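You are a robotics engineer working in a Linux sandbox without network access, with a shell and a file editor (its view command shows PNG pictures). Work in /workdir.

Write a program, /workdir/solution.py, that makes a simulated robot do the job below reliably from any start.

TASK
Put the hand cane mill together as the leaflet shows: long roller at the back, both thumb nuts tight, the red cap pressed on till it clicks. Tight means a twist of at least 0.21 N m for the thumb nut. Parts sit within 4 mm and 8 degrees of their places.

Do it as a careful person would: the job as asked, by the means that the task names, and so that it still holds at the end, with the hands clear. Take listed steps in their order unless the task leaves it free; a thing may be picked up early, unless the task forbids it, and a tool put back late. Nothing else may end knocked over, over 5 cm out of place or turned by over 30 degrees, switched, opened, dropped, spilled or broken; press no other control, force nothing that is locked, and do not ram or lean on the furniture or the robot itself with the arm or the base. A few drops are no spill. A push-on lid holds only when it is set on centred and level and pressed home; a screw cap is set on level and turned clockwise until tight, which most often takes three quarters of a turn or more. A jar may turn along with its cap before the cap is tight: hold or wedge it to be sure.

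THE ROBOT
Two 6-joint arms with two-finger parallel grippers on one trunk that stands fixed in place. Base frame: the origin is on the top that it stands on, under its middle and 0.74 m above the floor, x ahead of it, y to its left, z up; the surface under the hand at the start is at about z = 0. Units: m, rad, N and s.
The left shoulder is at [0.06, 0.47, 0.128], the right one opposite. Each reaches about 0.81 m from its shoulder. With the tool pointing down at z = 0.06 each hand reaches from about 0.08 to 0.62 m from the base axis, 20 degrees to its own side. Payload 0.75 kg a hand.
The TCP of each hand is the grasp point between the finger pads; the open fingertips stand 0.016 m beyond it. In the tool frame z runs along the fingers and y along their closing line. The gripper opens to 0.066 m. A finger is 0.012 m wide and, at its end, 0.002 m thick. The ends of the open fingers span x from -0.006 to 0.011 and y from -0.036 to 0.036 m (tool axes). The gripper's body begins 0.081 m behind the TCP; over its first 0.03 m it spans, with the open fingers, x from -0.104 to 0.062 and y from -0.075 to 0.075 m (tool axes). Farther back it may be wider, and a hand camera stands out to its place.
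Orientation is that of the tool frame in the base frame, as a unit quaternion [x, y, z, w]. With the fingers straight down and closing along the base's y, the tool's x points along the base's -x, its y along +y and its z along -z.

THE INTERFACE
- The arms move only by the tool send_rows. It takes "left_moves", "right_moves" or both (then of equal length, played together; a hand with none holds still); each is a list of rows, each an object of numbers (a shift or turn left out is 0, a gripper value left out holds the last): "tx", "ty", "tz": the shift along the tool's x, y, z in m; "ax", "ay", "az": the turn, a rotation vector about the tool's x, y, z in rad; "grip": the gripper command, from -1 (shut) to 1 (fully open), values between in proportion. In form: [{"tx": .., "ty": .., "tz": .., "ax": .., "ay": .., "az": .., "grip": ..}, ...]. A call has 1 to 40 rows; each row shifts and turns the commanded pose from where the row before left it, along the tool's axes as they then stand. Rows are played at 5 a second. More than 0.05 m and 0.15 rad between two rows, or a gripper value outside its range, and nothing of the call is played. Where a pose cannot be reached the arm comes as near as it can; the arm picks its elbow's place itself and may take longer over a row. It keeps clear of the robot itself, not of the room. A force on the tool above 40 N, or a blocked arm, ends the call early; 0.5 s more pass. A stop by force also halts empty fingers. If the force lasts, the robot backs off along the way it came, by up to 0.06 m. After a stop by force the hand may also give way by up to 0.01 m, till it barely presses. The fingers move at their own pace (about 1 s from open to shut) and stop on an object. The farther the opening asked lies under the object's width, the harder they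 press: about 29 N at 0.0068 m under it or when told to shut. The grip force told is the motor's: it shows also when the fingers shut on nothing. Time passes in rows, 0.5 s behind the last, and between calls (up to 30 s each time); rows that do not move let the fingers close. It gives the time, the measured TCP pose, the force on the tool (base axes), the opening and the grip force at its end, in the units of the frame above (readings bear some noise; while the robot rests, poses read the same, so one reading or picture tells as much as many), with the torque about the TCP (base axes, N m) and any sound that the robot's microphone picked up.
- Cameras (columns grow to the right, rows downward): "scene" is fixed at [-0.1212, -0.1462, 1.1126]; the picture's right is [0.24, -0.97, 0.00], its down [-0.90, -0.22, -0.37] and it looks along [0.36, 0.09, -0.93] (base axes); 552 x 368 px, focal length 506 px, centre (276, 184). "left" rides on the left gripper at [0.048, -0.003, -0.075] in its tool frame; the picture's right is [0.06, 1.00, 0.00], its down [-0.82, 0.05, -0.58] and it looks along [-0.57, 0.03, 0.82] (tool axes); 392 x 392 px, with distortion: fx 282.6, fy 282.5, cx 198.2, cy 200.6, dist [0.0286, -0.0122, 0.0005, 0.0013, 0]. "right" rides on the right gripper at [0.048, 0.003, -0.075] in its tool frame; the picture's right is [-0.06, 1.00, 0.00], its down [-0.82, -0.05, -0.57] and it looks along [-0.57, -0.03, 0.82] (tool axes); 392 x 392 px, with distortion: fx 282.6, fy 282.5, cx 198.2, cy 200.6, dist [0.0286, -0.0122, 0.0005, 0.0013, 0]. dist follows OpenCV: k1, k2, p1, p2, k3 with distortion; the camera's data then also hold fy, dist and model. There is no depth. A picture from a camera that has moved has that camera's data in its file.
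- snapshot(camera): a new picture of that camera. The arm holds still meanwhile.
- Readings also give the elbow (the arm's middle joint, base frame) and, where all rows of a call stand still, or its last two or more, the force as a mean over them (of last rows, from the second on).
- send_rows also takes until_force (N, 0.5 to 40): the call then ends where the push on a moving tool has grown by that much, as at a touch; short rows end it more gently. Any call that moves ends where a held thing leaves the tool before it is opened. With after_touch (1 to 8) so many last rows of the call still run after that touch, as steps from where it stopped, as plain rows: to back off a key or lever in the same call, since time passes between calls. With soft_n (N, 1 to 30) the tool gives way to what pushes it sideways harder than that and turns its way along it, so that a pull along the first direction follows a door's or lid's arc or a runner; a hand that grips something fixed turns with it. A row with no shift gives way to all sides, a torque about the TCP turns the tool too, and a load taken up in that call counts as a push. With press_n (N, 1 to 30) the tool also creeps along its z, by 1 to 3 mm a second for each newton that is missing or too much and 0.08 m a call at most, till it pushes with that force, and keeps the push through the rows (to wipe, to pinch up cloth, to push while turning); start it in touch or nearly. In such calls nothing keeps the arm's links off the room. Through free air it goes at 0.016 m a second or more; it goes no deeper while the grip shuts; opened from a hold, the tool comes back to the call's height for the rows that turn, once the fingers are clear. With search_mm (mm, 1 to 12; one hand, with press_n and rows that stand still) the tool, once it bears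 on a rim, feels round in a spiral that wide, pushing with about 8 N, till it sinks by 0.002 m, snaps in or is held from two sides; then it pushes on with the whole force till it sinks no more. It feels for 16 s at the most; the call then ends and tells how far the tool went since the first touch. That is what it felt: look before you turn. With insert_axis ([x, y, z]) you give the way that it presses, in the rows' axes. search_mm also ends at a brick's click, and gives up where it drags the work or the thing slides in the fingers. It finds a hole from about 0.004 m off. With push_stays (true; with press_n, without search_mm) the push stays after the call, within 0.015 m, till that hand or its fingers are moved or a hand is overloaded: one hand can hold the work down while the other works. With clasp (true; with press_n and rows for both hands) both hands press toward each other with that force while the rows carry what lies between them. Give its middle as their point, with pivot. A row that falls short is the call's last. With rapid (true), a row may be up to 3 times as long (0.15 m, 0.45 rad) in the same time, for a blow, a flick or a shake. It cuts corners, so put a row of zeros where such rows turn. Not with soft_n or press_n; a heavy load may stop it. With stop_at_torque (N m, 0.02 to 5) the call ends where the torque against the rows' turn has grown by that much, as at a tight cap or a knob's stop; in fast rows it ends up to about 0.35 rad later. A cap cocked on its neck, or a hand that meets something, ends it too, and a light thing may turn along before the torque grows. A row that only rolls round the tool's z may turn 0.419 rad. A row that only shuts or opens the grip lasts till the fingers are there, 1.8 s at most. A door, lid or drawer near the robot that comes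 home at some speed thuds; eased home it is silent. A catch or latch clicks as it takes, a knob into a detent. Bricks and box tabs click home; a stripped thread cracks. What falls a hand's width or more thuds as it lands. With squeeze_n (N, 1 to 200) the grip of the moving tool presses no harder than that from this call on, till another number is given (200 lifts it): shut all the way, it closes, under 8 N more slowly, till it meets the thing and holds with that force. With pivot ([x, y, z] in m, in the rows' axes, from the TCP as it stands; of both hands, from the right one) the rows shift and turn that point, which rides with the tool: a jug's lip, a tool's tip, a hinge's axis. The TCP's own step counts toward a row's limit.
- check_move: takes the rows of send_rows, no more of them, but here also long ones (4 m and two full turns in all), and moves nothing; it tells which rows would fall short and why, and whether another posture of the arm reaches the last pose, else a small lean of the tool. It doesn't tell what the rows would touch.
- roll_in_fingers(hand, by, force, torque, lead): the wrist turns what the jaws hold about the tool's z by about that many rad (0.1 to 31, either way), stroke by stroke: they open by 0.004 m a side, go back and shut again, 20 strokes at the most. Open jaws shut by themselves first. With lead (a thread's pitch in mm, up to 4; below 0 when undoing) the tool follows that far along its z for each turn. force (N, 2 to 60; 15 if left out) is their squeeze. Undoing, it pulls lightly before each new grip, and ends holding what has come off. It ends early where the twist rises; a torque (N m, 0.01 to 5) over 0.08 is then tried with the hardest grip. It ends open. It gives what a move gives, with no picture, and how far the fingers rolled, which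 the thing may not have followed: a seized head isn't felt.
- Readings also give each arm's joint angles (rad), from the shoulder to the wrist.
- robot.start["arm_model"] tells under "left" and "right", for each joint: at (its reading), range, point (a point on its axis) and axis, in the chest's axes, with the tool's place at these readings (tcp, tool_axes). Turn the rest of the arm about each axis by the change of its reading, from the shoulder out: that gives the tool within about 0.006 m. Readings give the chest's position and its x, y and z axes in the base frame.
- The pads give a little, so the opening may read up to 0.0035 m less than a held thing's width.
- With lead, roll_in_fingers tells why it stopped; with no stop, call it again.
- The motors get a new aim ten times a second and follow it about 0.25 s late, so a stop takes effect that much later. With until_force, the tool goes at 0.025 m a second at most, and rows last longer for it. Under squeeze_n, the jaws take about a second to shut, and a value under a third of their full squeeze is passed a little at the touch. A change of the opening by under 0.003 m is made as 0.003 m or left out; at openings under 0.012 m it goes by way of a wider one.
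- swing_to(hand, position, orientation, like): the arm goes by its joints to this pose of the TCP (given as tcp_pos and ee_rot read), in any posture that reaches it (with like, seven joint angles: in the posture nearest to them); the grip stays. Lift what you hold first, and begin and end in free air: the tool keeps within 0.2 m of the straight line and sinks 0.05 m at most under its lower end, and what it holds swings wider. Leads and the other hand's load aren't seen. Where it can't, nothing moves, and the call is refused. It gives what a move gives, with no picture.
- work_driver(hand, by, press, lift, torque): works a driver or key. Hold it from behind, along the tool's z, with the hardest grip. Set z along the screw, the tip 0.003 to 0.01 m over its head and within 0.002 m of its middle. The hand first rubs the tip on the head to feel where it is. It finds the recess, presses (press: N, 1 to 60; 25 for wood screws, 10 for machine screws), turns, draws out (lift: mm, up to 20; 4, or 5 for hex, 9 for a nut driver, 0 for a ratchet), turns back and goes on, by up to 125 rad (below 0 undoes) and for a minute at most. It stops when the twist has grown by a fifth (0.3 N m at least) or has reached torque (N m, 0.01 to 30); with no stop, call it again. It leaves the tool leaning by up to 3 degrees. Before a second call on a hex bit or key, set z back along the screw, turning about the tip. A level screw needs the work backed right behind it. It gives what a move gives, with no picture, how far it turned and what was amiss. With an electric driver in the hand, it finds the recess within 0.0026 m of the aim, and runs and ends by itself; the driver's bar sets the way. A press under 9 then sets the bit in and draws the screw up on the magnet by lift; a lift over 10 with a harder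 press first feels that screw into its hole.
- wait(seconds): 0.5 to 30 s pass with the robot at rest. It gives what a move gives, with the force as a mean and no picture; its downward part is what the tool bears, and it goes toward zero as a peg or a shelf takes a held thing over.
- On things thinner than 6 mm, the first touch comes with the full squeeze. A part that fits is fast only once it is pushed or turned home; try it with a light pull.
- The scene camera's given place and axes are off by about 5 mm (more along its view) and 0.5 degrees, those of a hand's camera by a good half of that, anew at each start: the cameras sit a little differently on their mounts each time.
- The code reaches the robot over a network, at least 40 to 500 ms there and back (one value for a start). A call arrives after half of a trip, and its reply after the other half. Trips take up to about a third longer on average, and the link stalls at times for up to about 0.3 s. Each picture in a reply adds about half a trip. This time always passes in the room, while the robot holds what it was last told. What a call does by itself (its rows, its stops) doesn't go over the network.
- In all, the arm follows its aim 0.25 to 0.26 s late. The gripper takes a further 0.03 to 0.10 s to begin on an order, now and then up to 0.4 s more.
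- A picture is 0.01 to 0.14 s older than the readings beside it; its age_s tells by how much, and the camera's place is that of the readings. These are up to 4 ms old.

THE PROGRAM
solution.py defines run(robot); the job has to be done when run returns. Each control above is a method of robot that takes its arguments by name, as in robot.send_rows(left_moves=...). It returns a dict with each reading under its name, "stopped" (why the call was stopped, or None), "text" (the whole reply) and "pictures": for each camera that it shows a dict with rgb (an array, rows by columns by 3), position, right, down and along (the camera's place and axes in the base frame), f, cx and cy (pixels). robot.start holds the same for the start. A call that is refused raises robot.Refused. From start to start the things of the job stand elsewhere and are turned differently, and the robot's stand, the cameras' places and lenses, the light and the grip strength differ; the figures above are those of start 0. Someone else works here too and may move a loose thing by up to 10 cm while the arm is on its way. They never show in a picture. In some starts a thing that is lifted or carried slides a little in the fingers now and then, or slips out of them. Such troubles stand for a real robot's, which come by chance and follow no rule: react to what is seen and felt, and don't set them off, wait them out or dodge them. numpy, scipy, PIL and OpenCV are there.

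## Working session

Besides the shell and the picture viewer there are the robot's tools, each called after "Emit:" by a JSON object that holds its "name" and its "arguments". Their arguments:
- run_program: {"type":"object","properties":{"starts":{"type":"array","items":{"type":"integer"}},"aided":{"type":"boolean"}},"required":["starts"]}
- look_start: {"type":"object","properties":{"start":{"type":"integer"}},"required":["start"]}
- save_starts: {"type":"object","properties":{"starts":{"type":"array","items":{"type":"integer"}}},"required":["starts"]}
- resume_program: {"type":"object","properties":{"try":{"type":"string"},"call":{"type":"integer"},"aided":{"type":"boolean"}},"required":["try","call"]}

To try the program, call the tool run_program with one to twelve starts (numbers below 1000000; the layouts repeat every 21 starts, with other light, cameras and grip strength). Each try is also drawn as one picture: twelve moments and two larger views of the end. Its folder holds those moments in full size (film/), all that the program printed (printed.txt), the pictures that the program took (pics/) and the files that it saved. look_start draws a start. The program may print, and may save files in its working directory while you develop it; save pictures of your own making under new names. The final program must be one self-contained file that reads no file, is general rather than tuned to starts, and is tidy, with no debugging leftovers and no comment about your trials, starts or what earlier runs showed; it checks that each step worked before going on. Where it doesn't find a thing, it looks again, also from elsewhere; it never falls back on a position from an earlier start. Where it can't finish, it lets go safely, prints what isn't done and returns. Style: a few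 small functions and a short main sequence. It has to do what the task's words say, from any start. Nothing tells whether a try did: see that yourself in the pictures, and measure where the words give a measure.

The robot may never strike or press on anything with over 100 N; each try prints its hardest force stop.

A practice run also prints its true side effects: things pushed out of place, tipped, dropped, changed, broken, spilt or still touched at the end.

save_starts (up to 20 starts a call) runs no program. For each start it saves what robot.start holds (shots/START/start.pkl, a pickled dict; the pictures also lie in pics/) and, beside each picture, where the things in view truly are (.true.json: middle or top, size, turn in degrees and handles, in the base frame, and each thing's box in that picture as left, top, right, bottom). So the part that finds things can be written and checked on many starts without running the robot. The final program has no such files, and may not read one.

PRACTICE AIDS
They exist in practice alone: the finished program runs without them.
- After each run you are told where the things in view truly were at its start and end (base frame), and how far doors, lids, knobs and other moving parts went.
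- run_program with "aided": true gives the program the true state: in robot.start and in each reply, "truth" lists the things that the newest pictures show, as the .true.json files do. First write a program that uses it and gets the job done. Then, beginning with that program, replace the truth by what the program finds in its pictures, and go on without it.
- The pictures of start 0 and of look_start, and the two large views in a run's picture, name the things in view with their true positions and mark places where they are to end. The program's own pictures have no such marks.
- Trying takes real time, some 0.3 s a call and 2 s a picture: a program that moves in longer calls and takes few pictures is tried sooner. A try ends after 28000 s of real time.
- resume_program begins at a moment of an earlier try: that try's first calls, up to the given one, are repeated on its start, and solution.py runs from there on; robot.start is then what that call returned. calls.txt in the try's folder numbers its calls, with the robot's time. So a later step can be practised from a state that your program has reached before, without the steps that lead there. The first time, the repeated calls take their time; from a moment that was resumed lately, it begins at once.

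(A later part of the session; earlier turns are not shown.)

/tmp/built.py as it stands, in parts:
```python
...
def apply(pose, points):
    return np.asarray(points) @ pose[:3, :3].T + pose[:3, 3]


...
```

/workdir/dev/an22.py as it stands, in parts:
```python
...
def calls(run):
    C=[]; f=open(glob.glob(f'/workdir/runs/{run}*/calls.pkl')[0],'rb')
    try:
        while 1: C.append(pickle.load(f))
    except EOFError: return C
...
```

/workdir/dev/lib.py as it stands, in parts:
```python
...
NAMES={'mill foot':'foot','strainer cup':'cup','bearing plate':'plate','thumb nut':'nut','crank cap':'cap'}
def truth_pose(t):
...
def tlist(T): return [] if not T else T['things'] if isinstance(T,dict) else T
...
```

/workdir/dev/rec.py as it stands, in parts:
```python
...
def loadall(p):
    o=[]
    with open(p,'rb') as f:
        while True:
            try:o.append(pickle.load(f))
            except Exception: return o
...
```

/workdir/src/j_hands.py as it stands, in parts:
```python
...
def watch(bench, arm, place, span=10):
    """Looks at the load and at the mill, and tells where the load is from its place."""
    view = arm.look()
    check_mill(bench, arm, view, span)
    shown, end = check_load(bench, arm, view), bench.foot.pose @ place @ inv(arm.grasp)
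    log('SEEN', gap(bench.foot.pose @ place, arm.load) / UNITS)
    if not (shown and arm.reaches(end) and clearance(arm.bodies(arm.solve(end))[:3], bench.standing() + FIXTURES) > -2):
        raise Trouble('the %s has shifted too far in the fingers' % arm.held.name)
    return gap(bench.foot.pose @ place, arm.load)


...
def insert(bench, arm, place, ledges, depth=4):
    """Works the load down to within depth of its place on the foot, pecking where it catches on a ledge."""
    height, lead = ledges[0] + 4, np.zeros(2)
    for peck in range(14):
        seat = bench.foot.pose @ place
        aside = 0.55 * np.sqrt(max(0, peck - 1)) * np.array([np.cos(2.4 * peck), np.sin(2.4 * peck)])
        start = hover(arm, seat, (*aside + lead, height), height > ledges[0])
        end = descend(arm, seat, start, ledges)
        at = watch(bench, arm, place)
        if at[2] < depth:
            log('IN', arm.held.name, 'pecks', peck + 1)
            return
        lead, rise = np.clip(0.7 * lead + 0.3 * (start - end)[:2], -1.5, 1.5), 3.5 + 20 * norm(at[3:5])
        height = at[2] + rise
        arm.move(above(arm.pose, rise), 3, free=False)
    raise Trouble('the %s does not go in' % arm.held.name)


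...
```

```bash
cd /workdir && cat dev/s.sh dev/d.sh dev/cmp.py dev/grips.py dev/rec.py; cat src/b_shapes.py | sed -n 100,166p
```

```text
#!/bin/bash
# s.sh RUNDIR-prefix [from] [to] [exclude]   full log between calls
cd /workdir; r=$(ls -d runs/$1 | tail -1); grep -v "${4:-zzzz}" $r/log.txt | awk -v a=${2:-0} -v b=${3:-99999} '{c=substr($1,2)+0} c>=a && c<=b' | tr -s ' ' | sed 's/\[ /[/g; s/\(\.[0-9]\)[0-9]\( \|\]\)/\1\2/g; s/np.float64//g' | cut -c1-${W:-150}
#!/bin/bash
# usage: d.sh run cols scale n1 n2 ...  (a-b ranges allowed)
cd /workdir; python3 - "$@" 2>/dev/null <<'PY'
import sys,glob,cv2; sys.path.insert(0,'dev')
from mont import mont
r=sorted(glob.glob(f'runs/{sys.argv[1]}*'))[-1]; ns=[]
for a in sys.argv[4:]:
    p=a.split('-'); ns+=range(int(p[0]),int(p[-1])+1)
ims=[cv2.imread(f'{r}/dbg/{n:04d}.jpg') for n in ns]
mont([i for i in ims if i is not None],cols=int(sys.argv[2]),scale=float(sys.argv[3]),flip=False)
PY
"""cmp.py run from to name : log lines with the true pose of the nearest thing of that name, in foot axes"""
from rec import *
import re
run,a,b,name=sys.argv[1],int(sys.argv[2]),int(sys.argv[3]),sys.argv[4]; pat=sys.argv[5] if len(sys.argv)>5 else 'SEEN|down|over|TROUBLE|ROBOT|alt|MILL|LOAD|RESULT'
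C=loadall(f'/workdir/runs/{run}/calls.pkl'); foot=None; T={}
for i,(n,k,r) in enumerate(C):
    L=tlist(r.get('truth'))
    foot=next((x for x in L if x['name']=='mill foot'),foot)
    s=k.get('hand') or k.get('camera') or ('left' if 'left_moves' in k else 'right')
    if foot and a<=i+1<=b and s!='scene':
        F=truth_pose(foot)[1]; tcp=np.array(r[s+'_tcp_pos'])*1000 if s+'_tcp_pos' in r else tcp
        c=[x for x in L if NAMES.get(x['name'],x['name'])==name]
        if c:
            x=min(c,key=lambda x:norm(np.array(x['centre'])*1000-tcp)); p=apply(inv(F),np.array(x['centre'])*1000)
            T[i+1]=f"T[{p[0]:.1f} {p[1]:.1f} {p[2]:.0f}] y{(x['yaw']-foot['yaw'])%360:.0f} t{x['tilt']}"
for l in open(f'/workdir/runs/{run}/log.txt'):
    m=re.match(r'c(\d+) ',l)
    if m and a<=int(m[1])<=b and re.search(pat,l):
        l=re.sub(r'(\.\d)\d\b',r'\1',re.sub(r' +',' ',l.strip()).replace('[ ','[').replace(' ]',']'))
        print(l[:170],T.get(int(m[1]),'') if re.search('SEEN|down|RESULT|SIGHT',l) else '')
"""per grip: lean, width, true offset of the thing in the tool, tilt history, outcome"""
from rec import *
import re
name=sys.argv[1]
for d in sorted(glob.glob(f'/workdir/runs/{sys.argv[2]}_start*')):
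    C=None; cur=None
    for l in open(d+'/log.txt'):
        w=l.split(); 
        if len(w)<3 or w[0][0]!='c': continue
        c=int(w[0][1:])
        if w[2]=='PLAN': cur=dict(lean=re.search(r'lean (\S+)',l)[1],side=re.search('left|right',l)[0][0],W=[],c=c,n=0,looks=[],miss='') if l.split('PLAN ')[1].startswith(name) else None
        elif cur is None: continue
        elif w[2]=='miss': cur['miss']=np.array(re.search(r'\[(.*)\]',l)[1].split(),float)[[0,2]].round(1)
        elif w[2]=='LOAD': cur['W'].append(float(w[-1])); cur['looks'].append(c)
        elif w[2] in('IN','TROUBLE'):
            C=C or loadall(d+'/calls.pkl'); tl=[]
            for k in cur['looks']:
                r=C[k-1][2]; tcp=np.array(C[k-2][2][('left' if cur['side']=='l' else 'right')+'_tcp_pos'])
                x=[x for x in tlist(r.get('truth')) if NAMES.get(x['name'],x['name'])==name]
                tl.append(min(x,key=lambda x:norm(x['centre']-tcp))['tilt'] if x else -1)
            print(d[-2:],cur['c'],cur['side'],'lean',cur['lean'],cur['miss'],'w',cur['W'][:1],cur['W'][-1:],'tilt',*tl,'->',' '.join(w[3:])[-22:]); cur=None
from lib import *
def loadall(p):
    o=[]
    with open(p,'rb') as f:
        while True:
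            try:o.append(pickle.load(f))
            except Exception: return o
class Fake:
    class Refused(Exception): pass
def mk(r):
    v=View(*r['view'],[(Shape(*fingers(r['width'])),r['pose'])])
    b=Bench.__new__(Bench); b.things=[]
    for d in r['things']: t=Thing(d['name'],d['pose']); vars(t).update(d); b.things.append(t)
    b.arms=[]
    for s in('left','right'):
        a=Arm.__new__(Arm); a.side=s; a.shoulder=np.array([60,470 if s=='left' else -470,128]); a.zero=a.drift=np.zeros(6); a.held=None; a.width=66
        a.angles=a.solve(frame((270,540*np.sign(a.shoulder[1]),310))@tool_axes(0,0)); b.arms.append(a)
    a=b.arms[r['side']=='right']; a.angles=a.solve(r['pose']); a.width=r['width']; a.grasp=r['grasp']; a.first_grasp=r['first']; a.mount=inv(r['pose'])@v.camera
    a.held=None if r['held'] is None else b.things[r['held']]; a.look=lambda:v
    return b,a,v

def merged(parts):
    """One shape made of several, given as (shape, pose)."""
    return Shape(*[solid.moved(pose) for shape, pose in parts for solid in shape.solids],
                 marks=[(apply(pose, loop), cue) for shape, pose in parts for loop, cue in shape.marks],
                 skins=[skin.moved(pose) for shape, pose in parts for skin in shape.skins])


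def resting(shape, attitude, spot):
    """The pose, turned like the attitude, in which a shape has its core over a spot and its lowest point as high."""
    under = np.r_[apply(attitude, shape.core)[:2], apply(attitude, shape.points)[:, 2].min()]
    return frame(spot - under) @ attitude


def end_for_end(shape, pose):
    return pose @ frame(shape.core, (0, np.pi, 0)) @ frame(-shape.core)


def circle(radius, z, x=0, y=0, sides=40):
    angles = np.arange(sides) * 2 * np.pi / sides
    return np.c_[x + radius * np.cos(angles), y + radius * np.sin(angles), np.full(sides, z)]


def square(side, z):
    return np.array([[1, 1, 0], [-1, 1, 0], [-1, -1, 0], [1, -1, 0]]) * side / 2 + [0, 0, z]


def rod(*rings, at=(0, 0), cue=ANY):
    """A round body through rings given as (radius, height)."""
    return Solid(np.vstack([circle(radius, z, *at) for radius, z in rings]), cue)


def box(xs, ys, zs, cue=ANY):
    return Solid(list(itertools.product(xs, ys, zs)), cue)


FINGER = [(-1.7, 8.2, -0.06, 1.65, 16.1), (-14.8, 15.4, 3.6, 17.6, -20), (-26, 21, 6.6, 32, -50), (-16, 16, 9, 38, -81)]


def fingers(width, sections=FINGER):
    """Both fingers, from their cross-sections: the spans in x and y at each z."""
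    return [Solid([(x, side * (width / 2 + y), z) for *spans, z in sections
                   for x, y in itertools.product(spans[:2], spans[2:])], DARK) for side in (-1, 1)]


HAND_BODY = (box((-30, 30), (-75, 75), (-108, -81)), box((30, 62), (-13, 13), (-100, -72)),
             box((-114, -30), (-23, 23), (-142, -98)), box((-42, 25), (-35, 35), (-235, -108)))
UPPER_ARM = Shape(box((-25, 30), (-35, 35), (130, 330)), box((-25, 90), (-45, 45), (265, 335)))
FOREARM = Shape(box((-28, 28), (-40, 40), (0, 320)))


@lru_cache
def hand(width):
    return Shape(*fingers(width), *HAND_BODY)


def clearance(movers, obstacles):
    """The least distance between two sets of (shape, pose), up to 30; the table counts too."""
    least, middles = 30, np.array([apply(place, other.middle) for other, place in obstacles])
    for shape, pose in movers:
        corners, back = apply(pose, shape.points), inv(pose)
        least = min(least, corners[:, 2].min() + 8)
        for (other, place), apart in zip(obstacles, shape.distance(apply(back, middles))):
            if apart < other.radius + least and other.distance(apply(inv(place) @ pose, [shape.middle]))[0] < shape.radius + least:
                least = min(least, shape.distance(apply(back @ place, other.cloud)).min(),
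                            other.distance(apply(inv(place), corners)).min())
    return least
```

```bash
cd /workdir && for d in runs/032_start*; do echo $d $(grep END $d/log.txt) $(ls $d/pics/*.png | wc -l) pics $(stat -c %y $d/log.txt | cut -c12-19) first $(stat -c %y $(ls $d/dbg/* | head -1) | cut -c12-19); done; grep -h "=====" runs/032_start24/log.txt; cat dev/exp_nut.py | head -50
```

```text
runs/032_start21 c1441 #384 END 2835.0 223.739521572 308 MB 332 pics 21:59:23 first 21:07:17
runs/032_start22 c684 #168 END 1722.9 192.327914996 316 MB 167 pics 21:37:01 first 21:08:08
runs/032_start23 c10 #0 END 17.8 4.325105799 160 MB 8 pics 20:54:24 first
runs/032_start24 c1105 #265 END 2377.6 191.796331969 317 MB 232 pics 21:53:47 first 21:08:17
runs/032_start25 c1599 #381 END 3156.9 140.587193337 297 MB 331 pics 22:05:39 first 21:05:10
runs/032_start26 c2198 #563 END 3870.8 226.279949476 314 MB 400 pics 22:52:00 first 21:08:17
runs/032_start27 c1370 #345 END 3327.4 135.763690249 256 MB 274 pics 22:16:23 first 21:05:05
runs/032_start28 c1274 #307 END 2541.9 214.123557006 313 MB 264 pics 22:03:20 first 21:08:27
runs/032_start29 c2068 #521 END 3634.1 217.785589657 315 MB 372 pics 22:49:05 first 21:08:06
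runs/032_start30 c534 #129 END 1153.4 94.035331565 255 MB 136 pics 21:19:55 first 21:04:10
runs/032_start31 c1815 #477 END 3215.7 209.916672729 309 MB 341 pics 22:12:52 first 21:08:19
runs/032_start32 c614 #127 END 1397.3 134.980012574 299 MB 184 pics 21:20:57 first 21:04:37
c102 #0 ===== cup t333 cpu141
c131 #10 ===== bush t398 cpu142
c166 #22 ===== bush t477 cpu148
c202 #34 ===== bush t544 cpu152
c228 #44 ===== short roller t598 cpu153
c265 #55 ===== short roller t670 cpu155
c438 #98 ===== short roller t1024 cpu161
c481 #110 ===== long roller t1113 cpu162
c539 #126 ===== spacer t1226 cpu164
c571 #136 ===== spacer t1296 cpu166
c602 #146 ===== plate t1372 cpu168
c726 #182 ===== nut t1572 cpu171
c820 #192 ===== nut t1776 cpu173
c898 #202 ===== drive gear t1935 cpu174
c925 #208 ===== drive gear t2004 cpu181
c955 #218 ===== gear t2061 cpu182
c997 #231 ===== gear t2143 cpu185
c1033 #244 ===== crank t2205 cpu187
c1062 #254 ===== cap t2266 cpu189
import sys; sys.path.insert(0,'/workdir/dev')
from proto2 import *
def rows(a,R,**k):
    for r in R: a.aim=a.aim@nudge([0,0,r.get('tz',0)*1000,0,0,r.get('az',0)])
    a.read(a.robot.send_rows(**{a.side+'_moves':R},**k)); r=a.reply
    log('  rows',len(R),r['stopped'],'q6',round(a.angles[5],3),'aim',round(a.solve(a.aim)[5],3),'F',r[a.side+'_contact_force'],'T',r[a.side+'_torque'],'w',round(a.width,1),r[a.side+'_grip_force'],'p',a.pose[:3,3],r['time_s'])
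    if r['stopped']: a.rezero()
    return r['stopped']
def roll(by,step=0.41):
    n=int(abs(by)/step)+1; return [{'az':float(by/n)} for _ in range(n)]
G=lambda w:{'grip':float(2*w/66-1)}
def nut(b,stud):
    t=loose(b,'nut'); a,place,at=place_part(b,t,rounds(b,(*stud,107)),[14,7],11.5,upright=True); seat=b.foot.pose@place
    a.rezero(); total=0
    rows(a,[{'tz':0.003}]*1)
    while total<30:
        by=min(2.75-a.angles[5],30.01-total); q=a.angles[5]; st=rows(a,roll(by),stop_at_torque=0.15); total+=a.angles[5]-q
        a.look(); log('total',total,tr('nut')[0])
        rows(a,[G(41),{'tz':float(by/6283*1.25)},{}]+roll(-2.75-a.angles[5])+[{},G(28),{},{}])
        if st: break
    rows(a,[G(0)])
    step=0.4
    for k in range(40):
        if a.angles[5]>2.4: rows(a,[G(41),{},{}]+roll(-2.75-a.angles[5])+[{},G(0),{},{}])
        q=a.angles[5]; st=rows(a,roll(step,0.1),stop_at_torque=0.3); total+=a.angles[5]-q; tz=abs(a.reply['right_torque'][2])
        if tz>0.08 or st: step=0.05; a.look(); log('total',total,tr('nut')[0])
        if tz>0.5: break
    done(b,a,place)
def run(robot):
    b=restore(robot,'/workdir/dev/s2_plate.pkl')
    b.things=[t for t in b.things if 'roller' not in t.name]
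    try:
        nut(b,STUDS[1])
    finally: times()ls: cannot access 'runs/032_start23/dbg/*': No such file or directory
stat: missing operand
Try 'stat --help' for more information.
```

```bash
cd /workdir && for d in runs/032_start*; do echo "== $d"; grep -h "IN \|TROUBLE" $d/log.txt | awk '{ $2=""; printf "%s; ", $0 }' | sed 's/pecks//g; s/TROUBLE the/!/g; s/ IN//g; s/has shifted too far in the fingers/shifted/g; s/does not go in/nogo/g; s/  */ /g' | cut -c1-900; echo; done
```

```text
== runs/032_start21
c125 cup 1; c239 ! bush nogo; c276 bush 1; c313 bush 2; c337 ! bush shifted; c353 ! bush is not where it should be; c384 ! left arm stopped short; c516 ! bush nogo; c568 ! bush shifted; c615 bush 2; c651 short roller 1; c720 short roller 1; c763 long roller 2; c802 spacer 2; c832 spacer 1; c887 plate 3; c919 nut 2; c981 ! nut left the fingers; c1009 ! right arm stopped short; c1104 nut 9; c1181 drive gear 1; c1212 gear 1; c1215 ! gear does not sit in its place; c1239 gear 1; c1242 ! gear does not sit in its place; c1269 gear 1; c1272 ! gear does not sit in its place; c1297 gear 1; c1300 ! gear does not sit in its place; c1323 gear 1; c1326 ! gear does not sit in its place; c1349 gear 1; c1352 ! gear does not sit in its place; c1376 gear 1; c1379 ! gear does not sit in its place; c1411 gear 2; c1414 ! gear does not sit in its place; c1437 gear 1; c1440 ! gear does not sit in its place; 

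== runs/032_start22
c127 cup 1; c222 ! bush shifted; c260 bush 1; c267 ! bush is not where it should be; c314 bush 1; c343 bush 1; c378 short roller 1; c419 short roller 1; c466 long roller 2; c500 spacer 1; c530 spacer 1; c655 ! plate nogo; c658 TROUBLE no free way for the right arm; c661 TROUBLE no free way for the right arm; c664 TROUBLE no free way for the right arm; c667 TROUBLE no free way for the right arm; c670 TROUBLE no free way for the right arm; c671 TROUBLE a pose is out of reach; c672 TROUBLE a pose is out of reach; 

== runs/032_start23

== runs/032_start24
c128 cup 1; c163 bush 2; c199 bush 2; c225 bush 1; c262 short roller 1; c422 ! short roller nogo; c478 short roller 2; c536 long roller 4; c568 spacer 1; c599 spacer 1; c723 plate 14; c753 nut 2; c850 nut 2; c905 ! drive gear is not where it should be; c952 drive gear 1; c994 gear 2; c1030 gear 2; c1059 crank 1; c1093 cap 2; 

== runs/032_start25
c171 cup 1; c216 bush 3; c222 ! bush is not where it should be; c354 ! bush nogo; c425 bush 5; c554 ! bush nogo; c570 ! bush is not where it should be; c712 ! bush nogo; c759 bush 2; c815 short roller 3; c852 short roller 1; c894 long roller 2; c933 spacer 2; c973 spacer 2; c1049 plate 6; c1076 nut 1; c1190 nut 1; c1272 drive gear 1; c1313 gear 2; c1361 gear 3; c1395 crank 1; c1514 ! cap nogo; c1582 cap 4; 

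== runs/032_start26
c128 cup 1; c246 ! bush nogo; c294 bush 2; c330 bush 2; c374 bush 3; c427 short roller 3; c568 ! short roller nogo; c619 short roller 1; c658 long roller 1; c687 spacer 1; c721 spacer 2; c760 plate 1; c791 nut 2; c899 nut 3; c980 drive gear 1; c1105 ! gear nogo; c1247 ! gear nogo; c1378 ! gear nogo; c1513 ! gear nogo; c1645 ! gear nogo; c1783 ! gear nogo; c1912 ! gear nogo; c2047 ! gear nogo; c2185 ! gear nogo; 

== runs/032_start27
c129 cup 1; c155 bush 1; c190 bush 2; c215 bush 1; c253 short roller 1; c292 short roller 1; c331 long roller 1; c363 spacer 1; c409 spacer 3; c465 plate 3; c578 ! nut nogo; c619 nut 2; c701 nut 1; c790 drive gear 1; c793 ! drive gear does not sit in its place; c918 ! drive gear nogo; c967 drive gear 2; c1004 gear 2; c1032 gear 1; c1066 crank 1; c1175 ! cap nogo; c1310 ! cap nogo; c1359 cap 2; 

== runs/032_start28
c123 cup 1; c150 bush 1; c176 bush 1; c241 ! bush shifted; c384 ! bush nogo; c429 bush 1; c464 short roller 1; c481 ! left arm stopped short; c541 short roller 1; c583 long roller 1; c615 spacer 1; c656 spacer 2; c702 plate 2; c738 nut 2; c828 nut 1; c904 drive gear 1; c939 gear 1; c1000 gear 1; c1040 crank 2; c1160 ! cap nogo; c1248 ! cap shifted; c1251 TROUBLE no room to put the cap down; c1254 ! left arm stopped short; c1257 ! left arm stopped short; c1260 ! left arm stopped short; c1263 ! left arm stopped short; c1266 ! left arm stopped short; 

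== runs/032_start29
c142 cup 3; c174 bush 1; c253 ! bush shifted; c390 ! bush nogo; c440 bush 2; c468 bush 1; c534 short roller 5; c581 short roller 2; c621 long roller 1; c654 spacer 1; c686 spacer 1; c815 ! plate nogo; c961 ! plate nogo; c1054 plate 7; c1102 nut 4; c1179 nut 1; c1258 drive gear 1; c1403 ! gear nogo; c1529 ! gear nogo; c1654 ! gear nogo; c1778 ! gear nogo; c1910 ! gear nogo; c2047 ! gear nogo; c2050 TROUBLE no room to put the gear down; c2053 TROUBLE no room to put the gear down; c2056 TROUBLE no room to put the gear down; 

== runs/032_start30
c122 cup 1; c151 bush 1; c177 bush 1; c285 ! bush shifted; c334 bush 2; c373 short roller 1; c412 short roller 1; c450 long roller 1; c482 spacer 1; c525 ! spacer shifted; c526 TROUBLE row 1 steps farther than a row can; nothing moved; c527 TROUBLE row 1 steps farther than a row can; nothing moved; c528 TROUBLE row 1 steps farther than a row can; nothing moved; c529 TROUBLE row 1 steps farther than a row can; nothing moved; c530 TROUBLE row 1 steps farther than a row can; nothing moved; c531 TROUBLE row 1 steps farther than a row can; nothing moved; c532 TROUBLE row 1 steps farther than a row can; nothing moved; 

== runs/032_start31
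c124 cup 1; c249 ! bush nogo; c353 bush 11; c378 bush 1; c462 ! bush shifted; c499 bush 1; c539 short roller 1; c580 short roller 1; c619 long roller 1; c648 spacer 1; c697 spacer 4; c827 ! plate nogo; c964 ! plate nogo; c1098 ! plate nogo; c1231 ! plate nogo; c1371 ! plate nogo; c1519 ! plate nogo; c1655 ! plate nogo; c1797 ! plate nogo; 

== runs/032_start32
c183 cup 3; c200 ! left arm stopped short; c247 bush 1; c265 ! left arm stopped short; c407 ! bush nogo; c423 ! bush is not where it should be; c470 bush 1; c535 bush 2; c555 ! left arm stopped short; c610 short roller 1; c613 TROUBLE no way to take the short roller to its place; c613 TROUBLE no way to take the short roller to its place; c613 TROUBLE no way to take the short roller to its place; c613 TROUBLE no way to take the short roller to its place; c613 TROUBLE no way to take the short roller to its place; c613 TROUBLE no way to take the short roller to its place; c613 TROUBLE no way to take the short roller to its place; 
```

```bash
cd /workdir/dev && export OMP_NUM_THREADS=1 OPENBLAS_NUM_THREADS=1; for r in 31 29 22 24; do echo "=== $r"; grep "ROLLER\|AUDIT\|RESULT \(short\|long\|bush\|spacer\)" ../runs/032_start$r/log.txt | tr -s ' ' | cut -c1-260; done
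```

```text
=== 31
c86 #0 ROLLER long roller [491.41 434.79 22. ] [1.01 4.04 1.32 0.26]
c93 #0 ROLLER short roller [613.4 445.25 22. ] [1.88 0.17 0.25 0.42]
c100 #0 ROLLER short roller [421.72 244.48 45.7 ] [1.68 0.6 ]
c100 #0 AUDIT 22 
c356 #77 RESULT bush 0.58 [ 0.52 -0.33 -0.07 -0.2 0.11 -0.25] [([40.5, -0.1, 28.0], 328, 0)]
c381 #87 RESULT bush 0.58 [ 1.19 -0.37 -0.03 -0.16 0.26 -0.02] [([-38.6, 0.0, 28.0], 346, 0), ([40.5, -0.1, 28.0], 328, 0)]
c502 #124 RESULT bush 0.73 [ 0.64 -0.44 -0.53 -0.1 -0.04 0.05] [([-38.6, 0.0, 28.0], 346, 0), ([0.6, 22.0, 28.0], 192, 0), ([40.5, -0.1, 28.0], 328, 0)]
c542 #135 RESULT short roller 0.66 [-0.43 -0.56 0.43 0.21 0. 0.47] [([41.4, -1.2, 73.0], 15, 0)]
c583 #145 RESULT short roller 0.7 [ 0.17 0.71 1.15 -0.31 0.24 -0.27] [([-38.7, -1.0, 73.0], 285, 0), ([41.4, -1.2, 73.0], 15, 0)]
c622 #155 RESULT long roller 0.69 [-1.1 0.88 -0.39 -0.04 -0.47 1.13] [([-1.4, 23.1, 91.0], 270, 0)]
c651 #165 RESULT spacer 0.95 [-0.62 -0.21 0.92 -0.46 -0.65 -0.13] [([-105.2, 9.5, 64.0], 252, 0)]
c700 #181 RESULT spacer 0.9 [ 0.25 -0.36 0.94 0.02 -0.86 0.2 ] [([106.1, 10.5, 64.0], 22, 0), ([-105.2, 9.5, 64.0], 252, 0)]
=== 29
c86 #0 ROLLER long roller [383.78 179.42 52.7 ] [2.48 4.98]
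c93 #0 ROLLER short roller [326.36 356.15 45.7 ] [ 1.75 -0.27]
c100 #0 ROLLER short roller [278.95 92.69 22. ] [ 1.08 0.49 0.67 -0.3 ]
c100 #0 AUDIT 22 
c177 #24 RESULT bush 0.64 [ 1. -0.77 -0.24 0.25 0.17 -0.2 ] [([39.3, 0.3, 28.0], 258, 0)]
c443 #98 RESULT bush 0.64 [ 0.47 -0.19 0.32 -0.31 -0.07 0.4 ] [([39.3, 0.3, 28.0], 258, 0), ([-0.2, 23.3, 28.0], 97, 0)]
c471 #108 RESULT bush 0.72 [ 0.87 -0.21 -0.08 -0.29 0.27 -0.23] [([-39.2, 0.8, 28.0], 84, 0), ([39.3, 0.3, 28.0], 258, 0), ([-0.2, 23.3, 28.0], 97, 0)]
c537 #126 RESULT short roller 0.76 [-0.53 -0.2 1.12 1.33 -1.14 0.77] [([-40.3, -0.0, 73.0], 284, 0)]
c584 #138 RESULT short roller 0.73 [-1.24 -0.71 0.69 -0.24 -0.87 -0.12] [([-40.3, -0.0, 73.0], 284, 0), ([40.3, 0.2, 73.0], 195, 0)]
c624 #149 RESULT long roller 0.89 [ 0.82 -0.37 0.75 -0.24 -0.09 0.13] [([-0.1, 24.2, 91.0], 270, 0)]
c657 #159 RESULT spacer 0.89 [-0.38 -0.03 0.45 0.55 -0.44 -0.03] [([105.0, 10.3, 64.0], 190, 0)]
c689 #169 RESULT spacer 0.89 [-0.62 0.02 0.82 0.37 -0.55 -0.86] [([-105.3, 12.0, 64.0], 158, 0), ([105.0, 10.3, 64.0], 190, 0)]
=== 22
c87 #0 ROLLER long roller [231.34 207.12 22. ] [ 1.58 0.14 0.75 -0.86]
c94 #0 ROLLER short roller [439.57 249.09 22. ] [ 1.31 2.8 0.47 -0.77]
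c100 #0 ROLLER short roller [443.11 332.19 45.7 ] [1.54 0.43]
c100 #0 AUDIT 22 
c263 #51 RESULT bush 0.68 [ 0.42 0.17 -0.54 -0.07 0.06 -0.47] [([40.0, -0.1, 28.0], 113, 0)]
c317 #66 RESULT bush 0.61 [-0.5 -0.01 0.06 -0. 0.01 -0.38] [([40.0, -0.1, 28.0], 113, 0), ([-0.7, 23.2, 28.0], 207, 0)]
c346 #76 RESULT bush 0.68 [-0.33 -0.94 -0.08 0.01 0.11 -0.29] [([40.0, -0.1, 28.0], 113, 0), ([-39.4, 0.2, 28.0], 318, 0), ([-0.7, 23.2, 28.0], 207, 0)]
c381 #87 RESULT short roller 0.72 [ 0.47 -0.69 1.66 -0.38 -0.33 0.14] [([-39.4, 0.2, 73.0], 285, 0)]
c422 #97 RESULT short roller 0.77 [ 0.61 -0.47 0.28 0.17 0.1 -0.59] [([-39.4, 0.2, 73.0], 285, 0), ([39.8, -2.1, 73.0], 15, 0)]
c469 #109 RESULT long roller 0.93 [-0.05 1.19 0.44 -0.83 -0.11 -0.24] [([0.3, 23.1, 91.0], 270, 0)]
c503 #119 RESULT spacer 0.92 [-0.65 1. 0.8 0.41 -0.52 0.24] [([-105.6, 11.1, 64.0], 209, 0)]
c533 #129 RESULT spacer 0.84 [ 0.02 -0.47 -0.21 0.27 -0.49 0.8 ] [([-105.6, 11.1, 64.0], 209, 0), ([104.6, 11.2, 64.0], 170, 0)]
=== 24
c88 #0 ROLLER long roller [363.78 216.1 52.7 ] [1.63 4.36]
c95 #0 ROLLER short roller [419.85 25.55 45.7 ] [1.56 0.85]
c102 #0 ROLLER short roller [452.11 329.15 22. ] [ 0.89 -0.13 -0. -0.32]
c102 #0 AUDIT 22 
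c166 #22 RESULT bush 0.62 [-0.32 -0.05 0.71 -0.73 -0.22 0.51] [([1.5, 22.0, 28.0], 193, 0)]
c202 #34 RESULT bush 0.6 [ 0.28 0.33 0.34 -0.66 -0.14 -0.05] [([-39.1, -0.7, 28.0], 349, 0), ([1.5, 22.0, 28.0], 193, 0)]
c228 #44 RESULT bush 0.64 [ 0.73 -0.5 0.2 -0.23 0.06 0.11] [([-39.1, -0.7, 28.0], 349, 0), ([1.5, 22.0, 28.0], 193, 0), ([40.9, -0.3, 28.0], 165, 0)]
c265 #55 RESULT short roller 0.75 [ 1.77 -0.37 1.33 -0.83 -0.19 0.37] [([-39.2, 1.3, 73.0], 106, 0)]
c481 #110 RESULT short roller 0.69 [ 0.62 0.8 1.67 -0.08 -0.8 -0.09] [([40.9, -0.3, 73.0], 76, 0), ([-39.2, 1.3, 73.0], 106, 0)]
c539 #126 RESULT long roller 0.77 [-0.14 -1.13 0.43 0.54 0.25 -0.25] [([0.5, 21.0, 91.0], 270, 0)]
c571 #136 RESULT spacer 0.93 [-2.14 1.21 1.57 -0.26 -0.21 0.57] [([-104.4, 11.2, 64.0], 102, 0)]
c602 #146 RESULT spacer 0.9 [ 0.49 -1.17 0.79 0.58 -0.16 1.23] [([104.7, 10.8, 64.0], 26, 0), ([-104.4, 11.2, 64.0], 102, 0)]
```

```bash
cd /workdir/dev && export OMP_NUM_THREADS=1 OPENBLAS_NUM_THREADS=1; python3 cmp.py 032_start31 700 830 plate 'PLAN|SEEN|down|over|TROUBLE|ROBOT|MILL' | head -90
```

```text
Traceback (most recent call last):
  File "/workdir/dev/cmp.py", line 11, in <module>
    F=truth_pose(foot)[1]; tcp=np.array(r[s+'_tcp_pos'])*1000 if s+'_tcp_pos' in r else tcp
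                                                                                        ^^^
NameError: name 'tcp' is not defined
```

```bash
cd /workdir/dev && export OMP_NUM_THREADS=1 OPENBLAS_NUM_THREADS=1; sed -i 's/foot=None; T={}/foot=None; T={}; tcp=np.zeros(3)/' cmp.py; python3 cmp.py 032_start31 700 790 plate 'PLAN|SEEN|down|over|TROUBLE|ROBOT|MILL' | head -90
```

```text
c700 #180 MILL 0.9 192 [-0.0 -0.2 -0.4 0. -0.1 -0.1] 
c700 #181 PLAN plate right 13.5 lean 12 [402.0 -205.6 18.] 
c715 #186 MILL 0 0 [0. -0. 0. -0. 0. -0.] 
c715 #187 SEEN [0.7 -1.4 58.2 -0.3 -0.5 0.2] T[1.9 8.9 162] y0 t0
c716 #187 over [0. 0. 54.5] [-0.6 -1.0 55.8 -0.1 -0.0 -0.0] 
c717 #187 over [0. 0. 54.5] [0.0 0.8 55.9 0.3 -0.2 -0.0] 
c718 #187 over [0. 0. 54.5] [-0.8 -0.2 52.1 0.0 -0.1 -0.0] 
c719 #187 down 50.0 [-1.3 -0.1 51.9 0.1 0.1 -0.1] [3.8 9. -0.1] T[-0.1 10.0 156] y0 t1
c720 #187 down 47.8 [-0.9 -0.8 46.3 -0.0 -0.0 -0.1] [3.8 11.7 -0.2] T[-0.1 9.0 150] y0 t1
c721 #187 down 45.6 [-1.3 -0.7 46.6 0.1 0.1 -0.1] [4.1 10.5 -0.6] T[-0.1 9.0 150] y0 t1
c722 #187 down 28 [-1.7 -0.6 29.4 0.1 0.2 -0.0] [1.6 6.9 -1.8] T[-1.1 9.1 133] y0 t1
c723 #187 down 25.8 [-0.5 -0.1 24.9 -0.1 0.1 0.1] [-0.3 0.2 -1.2] T[-0.1 10.0 129] y0 t1
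c724 #187 down 23.6 [0.1 0.3 21.4 -0.1 -0.3 0.1] [-1.7 -4.3 -2.6] T[1.0 11.0 125] y0 t0
c725 #187 down 21.4 [0.4 -0.2 19.6 -0.1 -0.3 0.0] [3.1 7.7 -3.] T[0.9 10.0 123] y0 t1
c726 #187 down 19.2 [-0.3 -0.4 18.9 -0.0 -0.1 0.0] [3.7 10.9 -1.7] T[-0.1 10.0 123] y0 t1
c727 #187 down 17.0 [-0.6 -0.2 19.1 -0.0 -0.0 0.0] [2.9 9.6 -0.8] T[-0.1 10.0 123] y0 t1
c728 #187 down 14.0 [-0.2 -0.1 14. 0.0 -0.1 0.0] [2. 1.4 -0.1] T[-0.1 10.0 118] y0 t1
c729 #187 down 10.5 [-1.1 -0.2 10.3 -0.0 -0.0 0.0] [1.3 0.9 0.2] T[-0.1 10.0 114] y0 t1
c730 #187 down 8.3 [-1.2 -0.2 10.0 -0.0 -0.0 0.0] [1.7 1. 6.7] T[-1.1 10.1 114] y0 t1
c731 #187 down 6.1 [-1.5 -0.2 10.0 0.0 0.2 0.0] [1.5 2.2 9.8] T[-1.1 10.1 114] y0 t1
c732 #188 MILL 0.6 258 [1.5 0.7 -0.4 0.0 0.1 -0.0] 
c732 #189 SEEN [-3.2 -0.8 10.5 0.2 -0.3 0.0] T[-1.1 10.1 114] y0 t1
c734 #189 over [0.2 -0.0 14.1] [-1.0 -0.8 12.2 -0.2 -0.1 0.0] 
c735 #189 over [0.2 -0.0 14.1] [-1.1 -0.8 12.2 -0.1 -0.0 0.0] 
c736 #189 over [0.2 -0.0 14.1] [-1.0 -0.8 12.2 -0.1 0.1 0.0] 
c737 #189 down 10.0 [-1.3 -0.8 10.5 -0.1 0.2 0.0] [3.5 11.8 -2.9] T[0.9 10.0 114] y0 t1
c738 #189 down 7.8 [-2.0 -0.4 10.2 -0.0 0.4 -0.1] [-0.8 -1.8 4.2] T[-0.1 10.0 113] y0 t1
c739 #190 MILL 0.6 264 [0.5 0.2 0.4 -0.1 -0.2 -0.3] 
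c739 #191 SEEN [-2.2 -0.9 9.9 0.0 0.6 0.2] T[-0.1 10.0 113] y0 t1
c741 #191 over [0.4 -0.6 13.6] [-1.3 -1.6 10.4 0.0 -0.1 0.6] 
c742 #191 over [0.4 -0.6 13.6] [-1.3 -1.6 10.7 0.0 -0.1 0.6] 
c743 #191 over [0.4 -0.6 13.6] [-1.2 -1.8 11.0 0.1 -0.0 0.5] 
c744 #191 down 8.9 [-1.1 -0.7 11.4 0.1 0.0 -0.0] [2.8 9.3 -2.9] T[1.0 11.0 115] y0 t0
c745 #192 MILL 0.7 251 [0.0 -0.2 -0.1 0.0 0.0 0.0] 
c745 #193 SEEN [-1.1 -0.3 11.6 0.1 -0.0 -0.1] T[1.0 11.0 115] y0 t0
c747 #193 over [0.7 0.1 15.1] [-1.2 -0.2 14.8 -0.1 0.1 0.1] 
c748 #193 over [0.7 0.1 15.1] [-1.2 -0.4 15.0 -0.1 0.2 0.1] 
c749 #193 over [0.7 0.1 15.1] [-1.1 -0.4 15.0 -0.1 0.2 0.1] 
c750 #193 down 10.5 [-1.1 0.0 9.8 0.0 -0.0 0.2] [-3.1 -5.9 -1.6] T[1.0 11.0 113] y0 t0
c751 #193 down 8.3 [-2.4 0.2 10.0 0.1 0.2 0.1] [0.6 0.9 5.5] T[-0.0 11.0 113] y0 t1
c752 #193 down 6.1 [-2.8 0.2 10.0 0.2 0.4 0.3] [2.9 5.1 9.6] T[-0.0 11.0 113] y0 t1
c753 #194 MILL 0.7 264 [-0.3 -0.0 0.1 -0.1 -0. 0.0] 
c753 #195 SEEN [-2.5 0.1 9.9 0.2 0.5 0.3] T[-0.0 11.0 113] y0 t1
c755 #195 over [-0.2 -0.6 13.6] [-1.1 -1.6 10.2 -0. -0.1 0.4] 
c756 #195 over [-0.2 -0.6 13.6] [-1.1 -1.8 10.4 -0.0 0.0 0.5] 
c757 #195 over [-0.2 -0.6 13.6] [-1.0 -1.6 12.6 -0.0 0.0 0.5] 
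c758 #195 down 10.4 [-1.0 -1.3 11.8 -0. 0.1 0.4] [-0.7 2.9 -6.] T[0.9 10.0 115] y0 t0
c759 #195 down 8.2 [-1.6 -0.4 10.1 0.0 0.2 0.0] [-1.7 -3.8 3.] T[-0.0 11.0 113] y0 t0
c760 #195 down 6.0 [-2.3 -0.1 9.7 0.1 0.4 0.] [-0.5 -2.4 6.5] T[-0.0 11.0 113] y0 t1
c761 #196 MILL 0.7 264 [0.6 0.4 0.0 0. -0.1 -0.1] 
c761 #197 SEEN [-2.7 -0.5 9.6 0.1 0.3 0.1] T[-0.0 11.0 113] y0 t1
c763 #197 over [1.8 -1.3 13.3] [-1.6 -1.3 10.9 -0.0 0.1 0.3] 
c764 #197 over [1.8 -1.3 13.3] [-1.6 -1.5 11.3 0.0 0.2 0.3] 
c765 #197 over [1.8 -1.3 13.3] [-1.6 -1.4 11.4 0.1 0.2 0.3] 
c766 #197 down 9.3 [-1.3 -1.1 9.8 -0.1 -0.1 0.2] [-3.3 -8.9 -3.4] T[0.9 10.0 114] y0 t0
c767 #197 down 7.1 [-3.5 -0.6 9.7 0.1 0.6 0.1] [2. 3.9 10.4] T[-1.0 11.1 113] y0 t1
c768 #198 MILL 0.6 266 [-0.2 -0.2 0.6 -0.0 -0.2 -0.0] 
c768 #199 SEEN [-2.9 -0.5 9.1 0.1 0.7 0.2] T[-1.0 11.1 113] y0 t1
c770 #199 over [0.8 0.3 12.9] [-0.7 -1.5 9.4 -0.1 -0.2 0.3] 
c771 #199 over [0.8 0.3 12.9] [-0.7 -1.4 9.6 -0.0 -0.1 0.3] 
c772 #199 over [0.8 0.3 12.9] [-0.7 -1.2 9.8 0.0 -0.0 0.5] 
c773 #199 down 7.6 [-1.2 -1.0 9.4 0.0 0.1 0.1] [3.7 9.3 -0.9] T[1.0 11.0 113] y0 t0
c774 #199 down 5.4 [-1.8 -0.8 9.4 0.0 0.3 0.1] [-3.9 -8.6 4.] T[-0.0 11.0 113] y0 t0
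c775 #200 MILL 0.6 262 [0.2 -0.2 -0.4 0.0 0.1 0.0] 
c775 #201 SEEN [-2.5 -0.5 9.8 0.0 0.1 0.1] T[-0.0 11.0 113] y0 t0
c777 #201 over [0.5 -1.8 13.4] [-1.4 -0.8 11.5 -0.1 0.1 0.1] 
c778 #201 over [0.5 -1.8 13.4] [-1.3 -1.2 11.8 0.0 -0.0 0.4] 
c779 #201 over [0.5 -1.8 13.4] [-1.4 -1.5 12.3 0.0 -0.0 0.5] 
c780 #201 down 10.1 [-1.4 -1.2 12.7 0.2 0.1 0.4] [3.1 7.1 -3.8] T[0.9 10.0 116] y0 t0
c781 #202 MILL 0.6 234 [-0.5 0.0 -0.0 0. 0.1 0.0] 
c781 #203 SEEN [-1.3 -1.3 12.6 0.2 0.0 0.4] T[0.9 10.0 116] y0 t0
c783 #203 over [2.1 -0.0 16.2] [-1.4 -1.6 17.6 0.0 0.2 0.5] 
c784 #203 over [2.1 -0.0 16.2] [-1.3 -1.4 17.1 0.2 0.5 0.4] 
c785 #203 over [2.1 -0.0 16.2] [-1.3 -1.8 17.2 0.3 0.4 0.6] 
c786 #203 down 10.5 [-1.0 -0.4 9.7 -0.1 -0.1 0.1] [-0.6 -4.3 -0.5] T[1.0 11.0 114] y0 t0
c787 #203 down 8.3 [-2.5 -0.7 9.7 0.2 0.2 -0.0] [4. 10.6 0.3] T[-0.0 11.0 113] y0 t1
c788 #203 down 6.1 [-2.5 -1.0 9.8 0.2 0.3 0.3] [3.3 9.3 -1.7] T[-0.1 10.0 113] y0 t1
c789 #204 MILL 0.7 268 [-0.3 -0.1 -0.2 0.0 0. 0.2] 
c789 #205 SEEN [-2.2 -0.7 10.1 0.1 0.1 0.1] T[-0.1 10.0 113] y0 t1
```

```bash
cd /workdir/dev && export OMP_NUM_THREADS=1 OPENBLAS_NUM_THREADS=1; cat > tt.py <<'E'
"""tt.py run from to names... : true poses (foot axes) whenever they change"""
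from rec import *
run,a,b,names=sys.argv[1],int(sys.argv[2]),int(sys.argv[3]),sys.argv[4:]
C=loadall(f'/workdir/runs/{run}/calls.pkl'); foot=None; last=None
for i,(n,k,r) in enumerate(C):
    L=tlist(r.get('truth'))
    foot=next((x for x in L if x['name']=='mill foot'),foot)
    if foot and a<=i+1<=b and L:
        F=truth_pose(foot)[1]; s=''
        for x in L:
            nm=NAMES.get(x['name'],x['name'])
            if any(nm.endswith(q) for q in names):
                p=apply(inv(F),np.array(x['centre'])*1000)
                if abs(p[0])<150 and abs(p[1])<90 or os.environ.get('ALL'): s+=f" {nm[:2]}[{p[0]:.1f} {p[1]:.1f} {p[2]:.0f}]y{(x['yaw']-foot['yaw'])%360:.0f}t{x['tilt']}"
        if s!=last and s: print(f'c{i+1}',s); last=s
E
python3 tt.py 032_start31 690 830 roller plate | head -50; python3 -c "
from rec import *
C=loadall('/workdir/runs/032_start31/calls.pkl')
print(C[731][2]['truth'])
"
```

```text
c690  lo[-1.4 23.1 91]y270t0 sh[-38.7 -1.0 73]y286t0 sh[41.4 -1.2 73]y15t0
c713  lo[-1.4 23.1 91]y270t0 sh[-38.7 -1.0 73]y286t0 sh[41.4 -1.2 73]y15t0 pl[1.9 8.9 168]y0t1
c714  lo[-1.4 23.1 91]y270t0 sh[-38.7 -1.0 73]y286t0 sh[41.4 -1.2 73]y15t0 pl[1.9 8.9 162]y0t0
c716  lo[-1.4 23.1 91]y270t0 sh[-38.7 -1.0 73]y286t0 sh[41.4 -1.2 73]y15t0 pl[-0.1 9.0 159]y0t1
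c717  lo[-1.4 23.1 91]y270t0 sh[-38.7 -1.0 73]y286t0 sh[41.4 -1.2 73]y15t0 pl[1.0 11.0 160]y0t1
c718  lo[-1.4 23.1 91]y270t0 sh[-38.7 -1.0 73]y286t0 sh[41.4 -1.2 73]y15t0 pl[-0.1 10.0 156]y0t1
c720  lo[-1.4 23.1 91]y270t0 sh[-38.7 -1.0 73]y286t0 sh[41.4 -1.2 73]y15t0 pl[-0.1 9.0 150]y0t1
c722  lo[-1.4 23.1 91]y270t0 sh[-38.7 -1.0 73]y286t0 sh[41.4 -1.2 73]y15t0 pl[-1.1 9.1 133]y0t1
c723  lo[-1.4 23.1 91]y270t0 sh[-38.7 -1.0 73]y286t0 sh[41.4 -1.2 73]y15t0 pl[-0.1 10.0 129]y0t1
c724  lo[-1.4 23.1 91]y270t0 sh[-38.7 -1.0 73]y286t0 sh[41.4 -1.2 73]y15t0 pl[1.0 11.0 125]y0t0
c725  lo[-1.4 23.1 91]y270t0 sh[-38.7 -1.0 73]y286t0 sh[41.4 -1.2 73]y15t0 pl[0.9 10.0 123]y0t1
c726  lo[-1.4 23.1 91]y270t0 sh[-38.7 -1.0 73]y286t0 sh[41.4 -1.2 73]y15t0 pl[-0.1 10.0 123]y0t1
c728  lo[-1.4 23.1 91]y270t0 sh[-38.7 -1.0 73]y286t0 sh[41.4 -1.2 73]y15t0 pl[-0.1 10.0 118]y0t1
c729  lo[-1.4 23.1 91]y270t0 sh[-38.7 -1.0 73]y286t0 sh[41.4 -1.2 73]y15t0 pl[-0.1 10.0 114]y0t1
c730  lo[-1.4 23.1 91]y270t0 sh[-38.7 -1.0 73]y286t0 sh[41.4 -1.2 73]y15t0 pl[-1.1 10.1 114]y0t1
c733  lo[-1.4 23.1 91]y270t0 sh[-38.7 -1.0 73]y286t0 sh[41.4 -1.2 73]y15t0 pl[-0.1 10.0 114]y0t1
c734  lo[-1.4 23.1 91]y270t0 sh[-38.7 -1.0 73]y286t0 sh[41.4 -1.2 73]y15t0 pl[0.9 10.0 115]y0t0
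c737  lo[-1.4 23.1 91]y270t0 sh[-38.7 -1.0 73]y286t0 sh[41.4 -1.2 73]y15t0 pl[0.9 10.0 114]y0t1
c738  lo[-1.4 23.1 91]y270t1 sh[-38.7 -1.0 73]y286t0 sh[41.4 -1.2 73]y15t0 pl[-0.1 10.0 113]y0t1
c740  lo[-1.4 23.1 91]y270t0 sh[-38.7 -1.0 73]y286t0 sh[41.4 -1.2 73]y15t0 pl[0.9 10.0 114]y0t0
c743  lo[-1.4 23.1 91]y270t0 sh[-38.7 -1.0 73]y286t0 sh[41.4 -1.2 73]y15t0 pl[0.9 10.0 115]y0t0
c744  lo[-1.4 23.1 91]y270t0 sh[-38.7 -1.0 73]y286t0 sh[41.4 -1.2 73]y15t0 pl[1.0 11.0 115]y0t0
c746  lo[-1.4 23.1 91]y270t0 sh[-38.7 -1.0 73]y286t0 sh[41.4 -1.2 73]y15t0 pl[1.0 11.0 122]y0t0
c747  lo[-1.4 23.1 91]y270t0 sh[-38.7 -1.0 73]y286t0 sh[41.4 -1.2 73]y15t0 pl[1.0 11.0 118]y0t0
c748  lo[-1.4 23.1 91]y270t0 sh[-38.7 -1.0 73]y286t0 sh[41.4 -1.2 73]y15t0 pl[1.0 11.0 118]y0t1
c750  lo[-1.4 23.1 91]y270t0 sh[-38.7 -1.0 73]y286t0 sh[41.4 -1.2 73]y15t0 pl[1.0 11.0 113]y0t0
c751  lo[-1.4 23.1 91]y270t0 sh[-38.7 -1.0 73]y286t0 sh[41.4 -1.2 73]y15t0 pl[-0.0 11.0 113]y0t1
c752  lo[-1.4 23.1 91]y270t1 sh[-38.7 -1.0 73]y286t0 sh[40.4 -1.1 73]y15t0 pl[-0.0 11.0 113]y0t1
c754  lo[-1.4 23.1 91]y270t0 sh[-38.7 -1.0 73]y286t0 sh[40.4 -1.1 73]y15t0 pl[-0.0 11.0 113]y0t0
c755  lo[-1.4 23.1 91]y270t0 sh[-38.7 -1.0 73]y286t0 sh[40.4 -1.1 73]y15t0 pl[0.9 10.0 114]y0t0
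c757  lo[-1.4 23.1 91]y270t0 sh[-38.7 -1.0 73]y286t0 sh[40.4 -1.1 73]y15t0 pl[0.9 10.0 116]y0t0
c758  lo[-1.4 23.1 91]y270t0 sh[-38.7 -1.0 73]y286t0 sh[40.4 -1.1 73]y15t0 pl[0.9 10.0 115]y0t0
c759  lo[-1.4 23.1 91]y270t0 sh[-38.7 -1.0 73]y286t0 sh[40.4 -1.1 73]y15t0 pl[-0.0 11.0 113]y0t0
c760  lo[-1.4 23.1 91]y270t0 sh[-38.7 -1.0 73]y286t0 sh[40.4 -1.1 73]y15t0 pl[-0.0 11.0 113]y0t1
c762  lo[-1.4 23.1 91]y270t0 sh[-38.7 -1.0 73]y286t0 sh[40.4 -1.1 73]y15t0 pl[-0.0 11.0 115]y0t1
c763  lo[-1.4 23.1 91]y270t0 sh[-38.7 -1.0 73]y286t0 sh[40.4 -1.1 73]y15t0 pl[0.9 10.0 115]y0t0
c766  lo[-1.4 23.1 91]y270t0 sh[-38.7 -1.0 73]y286t0 sh[40.4 -1.1 73]y15t0 pl[0.9 10.0 114]y0t0
c767  lo[-2.4 23.2 91]y270t1 sh[-38.7 -1.0 73]y286t1 sh[40.4 -1.1 73]y15t1 pl[-1.0 11.1 113]y0t1
c769  lo[-1.4 23.1 91]y270t0 sh[-38.7 -1.0 73]y286t0 sh[40.4 -1.1 73]y15t0 pl[-0.0 11.0 114]y0t0
c770  lo[-1.4 23.1 91]y270t0 sh[-38.7 -1.0 73]y286t0 sh[40.4 -1.1 73]y15t0 pl[0.9 10.0 114]y0t0
c773  lo[-1.4 23.1 91]y270t0 sh[-38.7 -1.0 73]y286t0 sh[40.4 -1.1 73]y15t0 pl[1.0 11.0 113]y0t0
c774  lo[-1.4 23.1 91]y270t1 sh[-38.7 -1.0 73]y286t0 sh[40.4 -1.1 73]y15t0 pl[-0.0 11.0 113]y0t0
c776  lo[-1.4 23.1 91]y270t0 sh[-38.7 -1.0 73]y286t0 sh[40.4 -1.1 73]y15t0 pl[-0.0 11.0 114]y0t1
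c777  lo[-1.4 23.1 91]y270t0 sh[-38.7 -1.0 73]y286t0 sh[40.4 -1.1 73]y15t0 pl[1.0 11.0 115]y0t0
c778  lo[-1.4 23.1 91]y270t0 sh[-38.7 -1.0 73]y286t0 sh[40.4 -1.1 73]y15t0 pl[0.9 10.0 115]y0t0
c779  lo[-1.4 23.1 91]y270t0 sh[-38.7 -1.0 73]y286t0 sh[40.4 -1.1 73]y15t0 pl[0.9 10.0 116]y0t0
c782  lo[-1.4 23.1 91]y270t0 sh[-38.7 -1.0 73]y286t0 sh[40.4 -1.1 73]y15t0 pl[0.9 10.0 122]y0t0
c783  lo[-1.4 23.1 91]y270t0 sh[-38.7 -1.0 73]y286t0 sh[40.4 -1.1 73]y15t0 pl[0.9 10.0 121]y0t0
c784  lo[-1.4 23.1 91]y270t0 sh[-38.7 -1.0 73]y286t0 sh[40.4 -1.1 73]y15t0 pl[0.9 10.0 121]y0t1
c786  lo[-1.4 23.1 91]y270t0 sh[-38.7 -1.0 73]y286t0 sh[40.4 -1.1 73]y15t0 pl[1.0 11.0 114]y0t0
[{'name': 'mill foot', 'centre': [0.209, 0.06, 0.061], 'size': [0.27, 0.138, 0.121], 'yaw': -87.0, 'tilt': 0, 'foot_top_z': [0.0, 0.121]}, {'name': 'bush', 'centre': [0.214, 0.099, 0.028], 'size': [0.032, 0.032, 0.022], 'yaw': -101.0, 'tilt': 0, 'foot_top_z': [0.017, 0.039]}, {'name': 'long roller', 'centre': [0.24, 0.063, 0.091], 'size': [0.044, 0.044, 0.139], 'yaw': -177.0, 'tilt': 0, 'foot_top_z': [0.021, 0.161]}, {'name': 'drive gear', 'centre': [0.115, -0.242, 0.012], 'size': [0.052, 0.052, 0.024], 'yaw': -118.0, 'tilt': 0, 'foot_top_z': [0.0, 0.024]}, {'name': 'bush', 'centre': [0.24, 0.062, 0.028], 'size': [0.032, 0.032, 0.022], 'yaw': 106.0, 'tilt': 0, 'foot_top_z': [0.017, 0.039]}, {'name': 'short roller', 'centre': [0.214, 0.099, 0.073], 'size': [0.044, 0.044, 0.104], 'yaw': -161.0, 'tilt': 0, 'foot_top_z': [0.021, 0.125]}, {'name': 'gear', 'centre': [0.384, 0.013, 0.008], 'size': [0.052, 0.052, 0.015], 'yaw': -66.0, 'tilt': 0, 'foot_top_z': [0.0, 0.015]}, {'name': 'bush', 'centre': [0.218, 0.02, 0.028], 'size': [0.032, 0.032, 0.022], 'yaw': -118.0, 'tilt': 0, 'foot_top_z': [0.017, 0.039]}, {'name': 'short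 roller', 'centre': [0.218, 0.019, 0.073], 'size': [0.044, 0.044, 0.104], 'yaw': -72.0, 'tilt': 0, 'foot_top_z': [0.021, 0.125]}, {'name': 'gear', 'centre': [0.379, -0.383, 0.008], 'size': [0.052, 0.052, 0.015], 'yaw': -30.0, 'tilt': 0, 'foot_top_z': [0.0, 0.015]}, {'name': 'spacer', 'centre': [0.233, -0.045, 0.064], 'size': [0.022, 0.022, 0.069], 'yaw': -65.0, 'tilt': 0, 'foot_top_z': [0.03, 0.099]}, {'name': 'spacer', 'centre': [0.221, 0.166, 0.064], 'size': [0.022, 0.022, 0.069], 'yaw': 165.0, 'tilt': 0, 'foot_top_z': [0.03, 0.099]}, {'name': 'strainer cup', 'centre': [0.183, 0.058, 0.031], 'size': [0.032, 0.032, 0.03], 'yaw': 159.0, 'tilt': 0, 'foot_top_z': [0.016, 0.046]}, {'name': 'bearing plate', 'centre': [0.227, 0.062, 0.114], 'size': [0.246, 0.054, 0.008], 'yaw': -87.0, 'tilt': 1, 'foot_top_z': [0.109, 0.118]}, {'name': 'crank', 'centre': [0.206, -0.367, 0.032], 'size': [0.101, 0.028, 0.063], 'yaw': 145.0, 'tilt': 0, 'foot_top_z': [0.0, 0.063]}, {'name': 'thumb nut', 'centre': [0.254, -0.153, 0.008], 'size': [0.032, 0.032, 0.016], 'yaw': -51.0, 'tilt': 0, 'foot_top_z': [0.0, 0.016]}]
```

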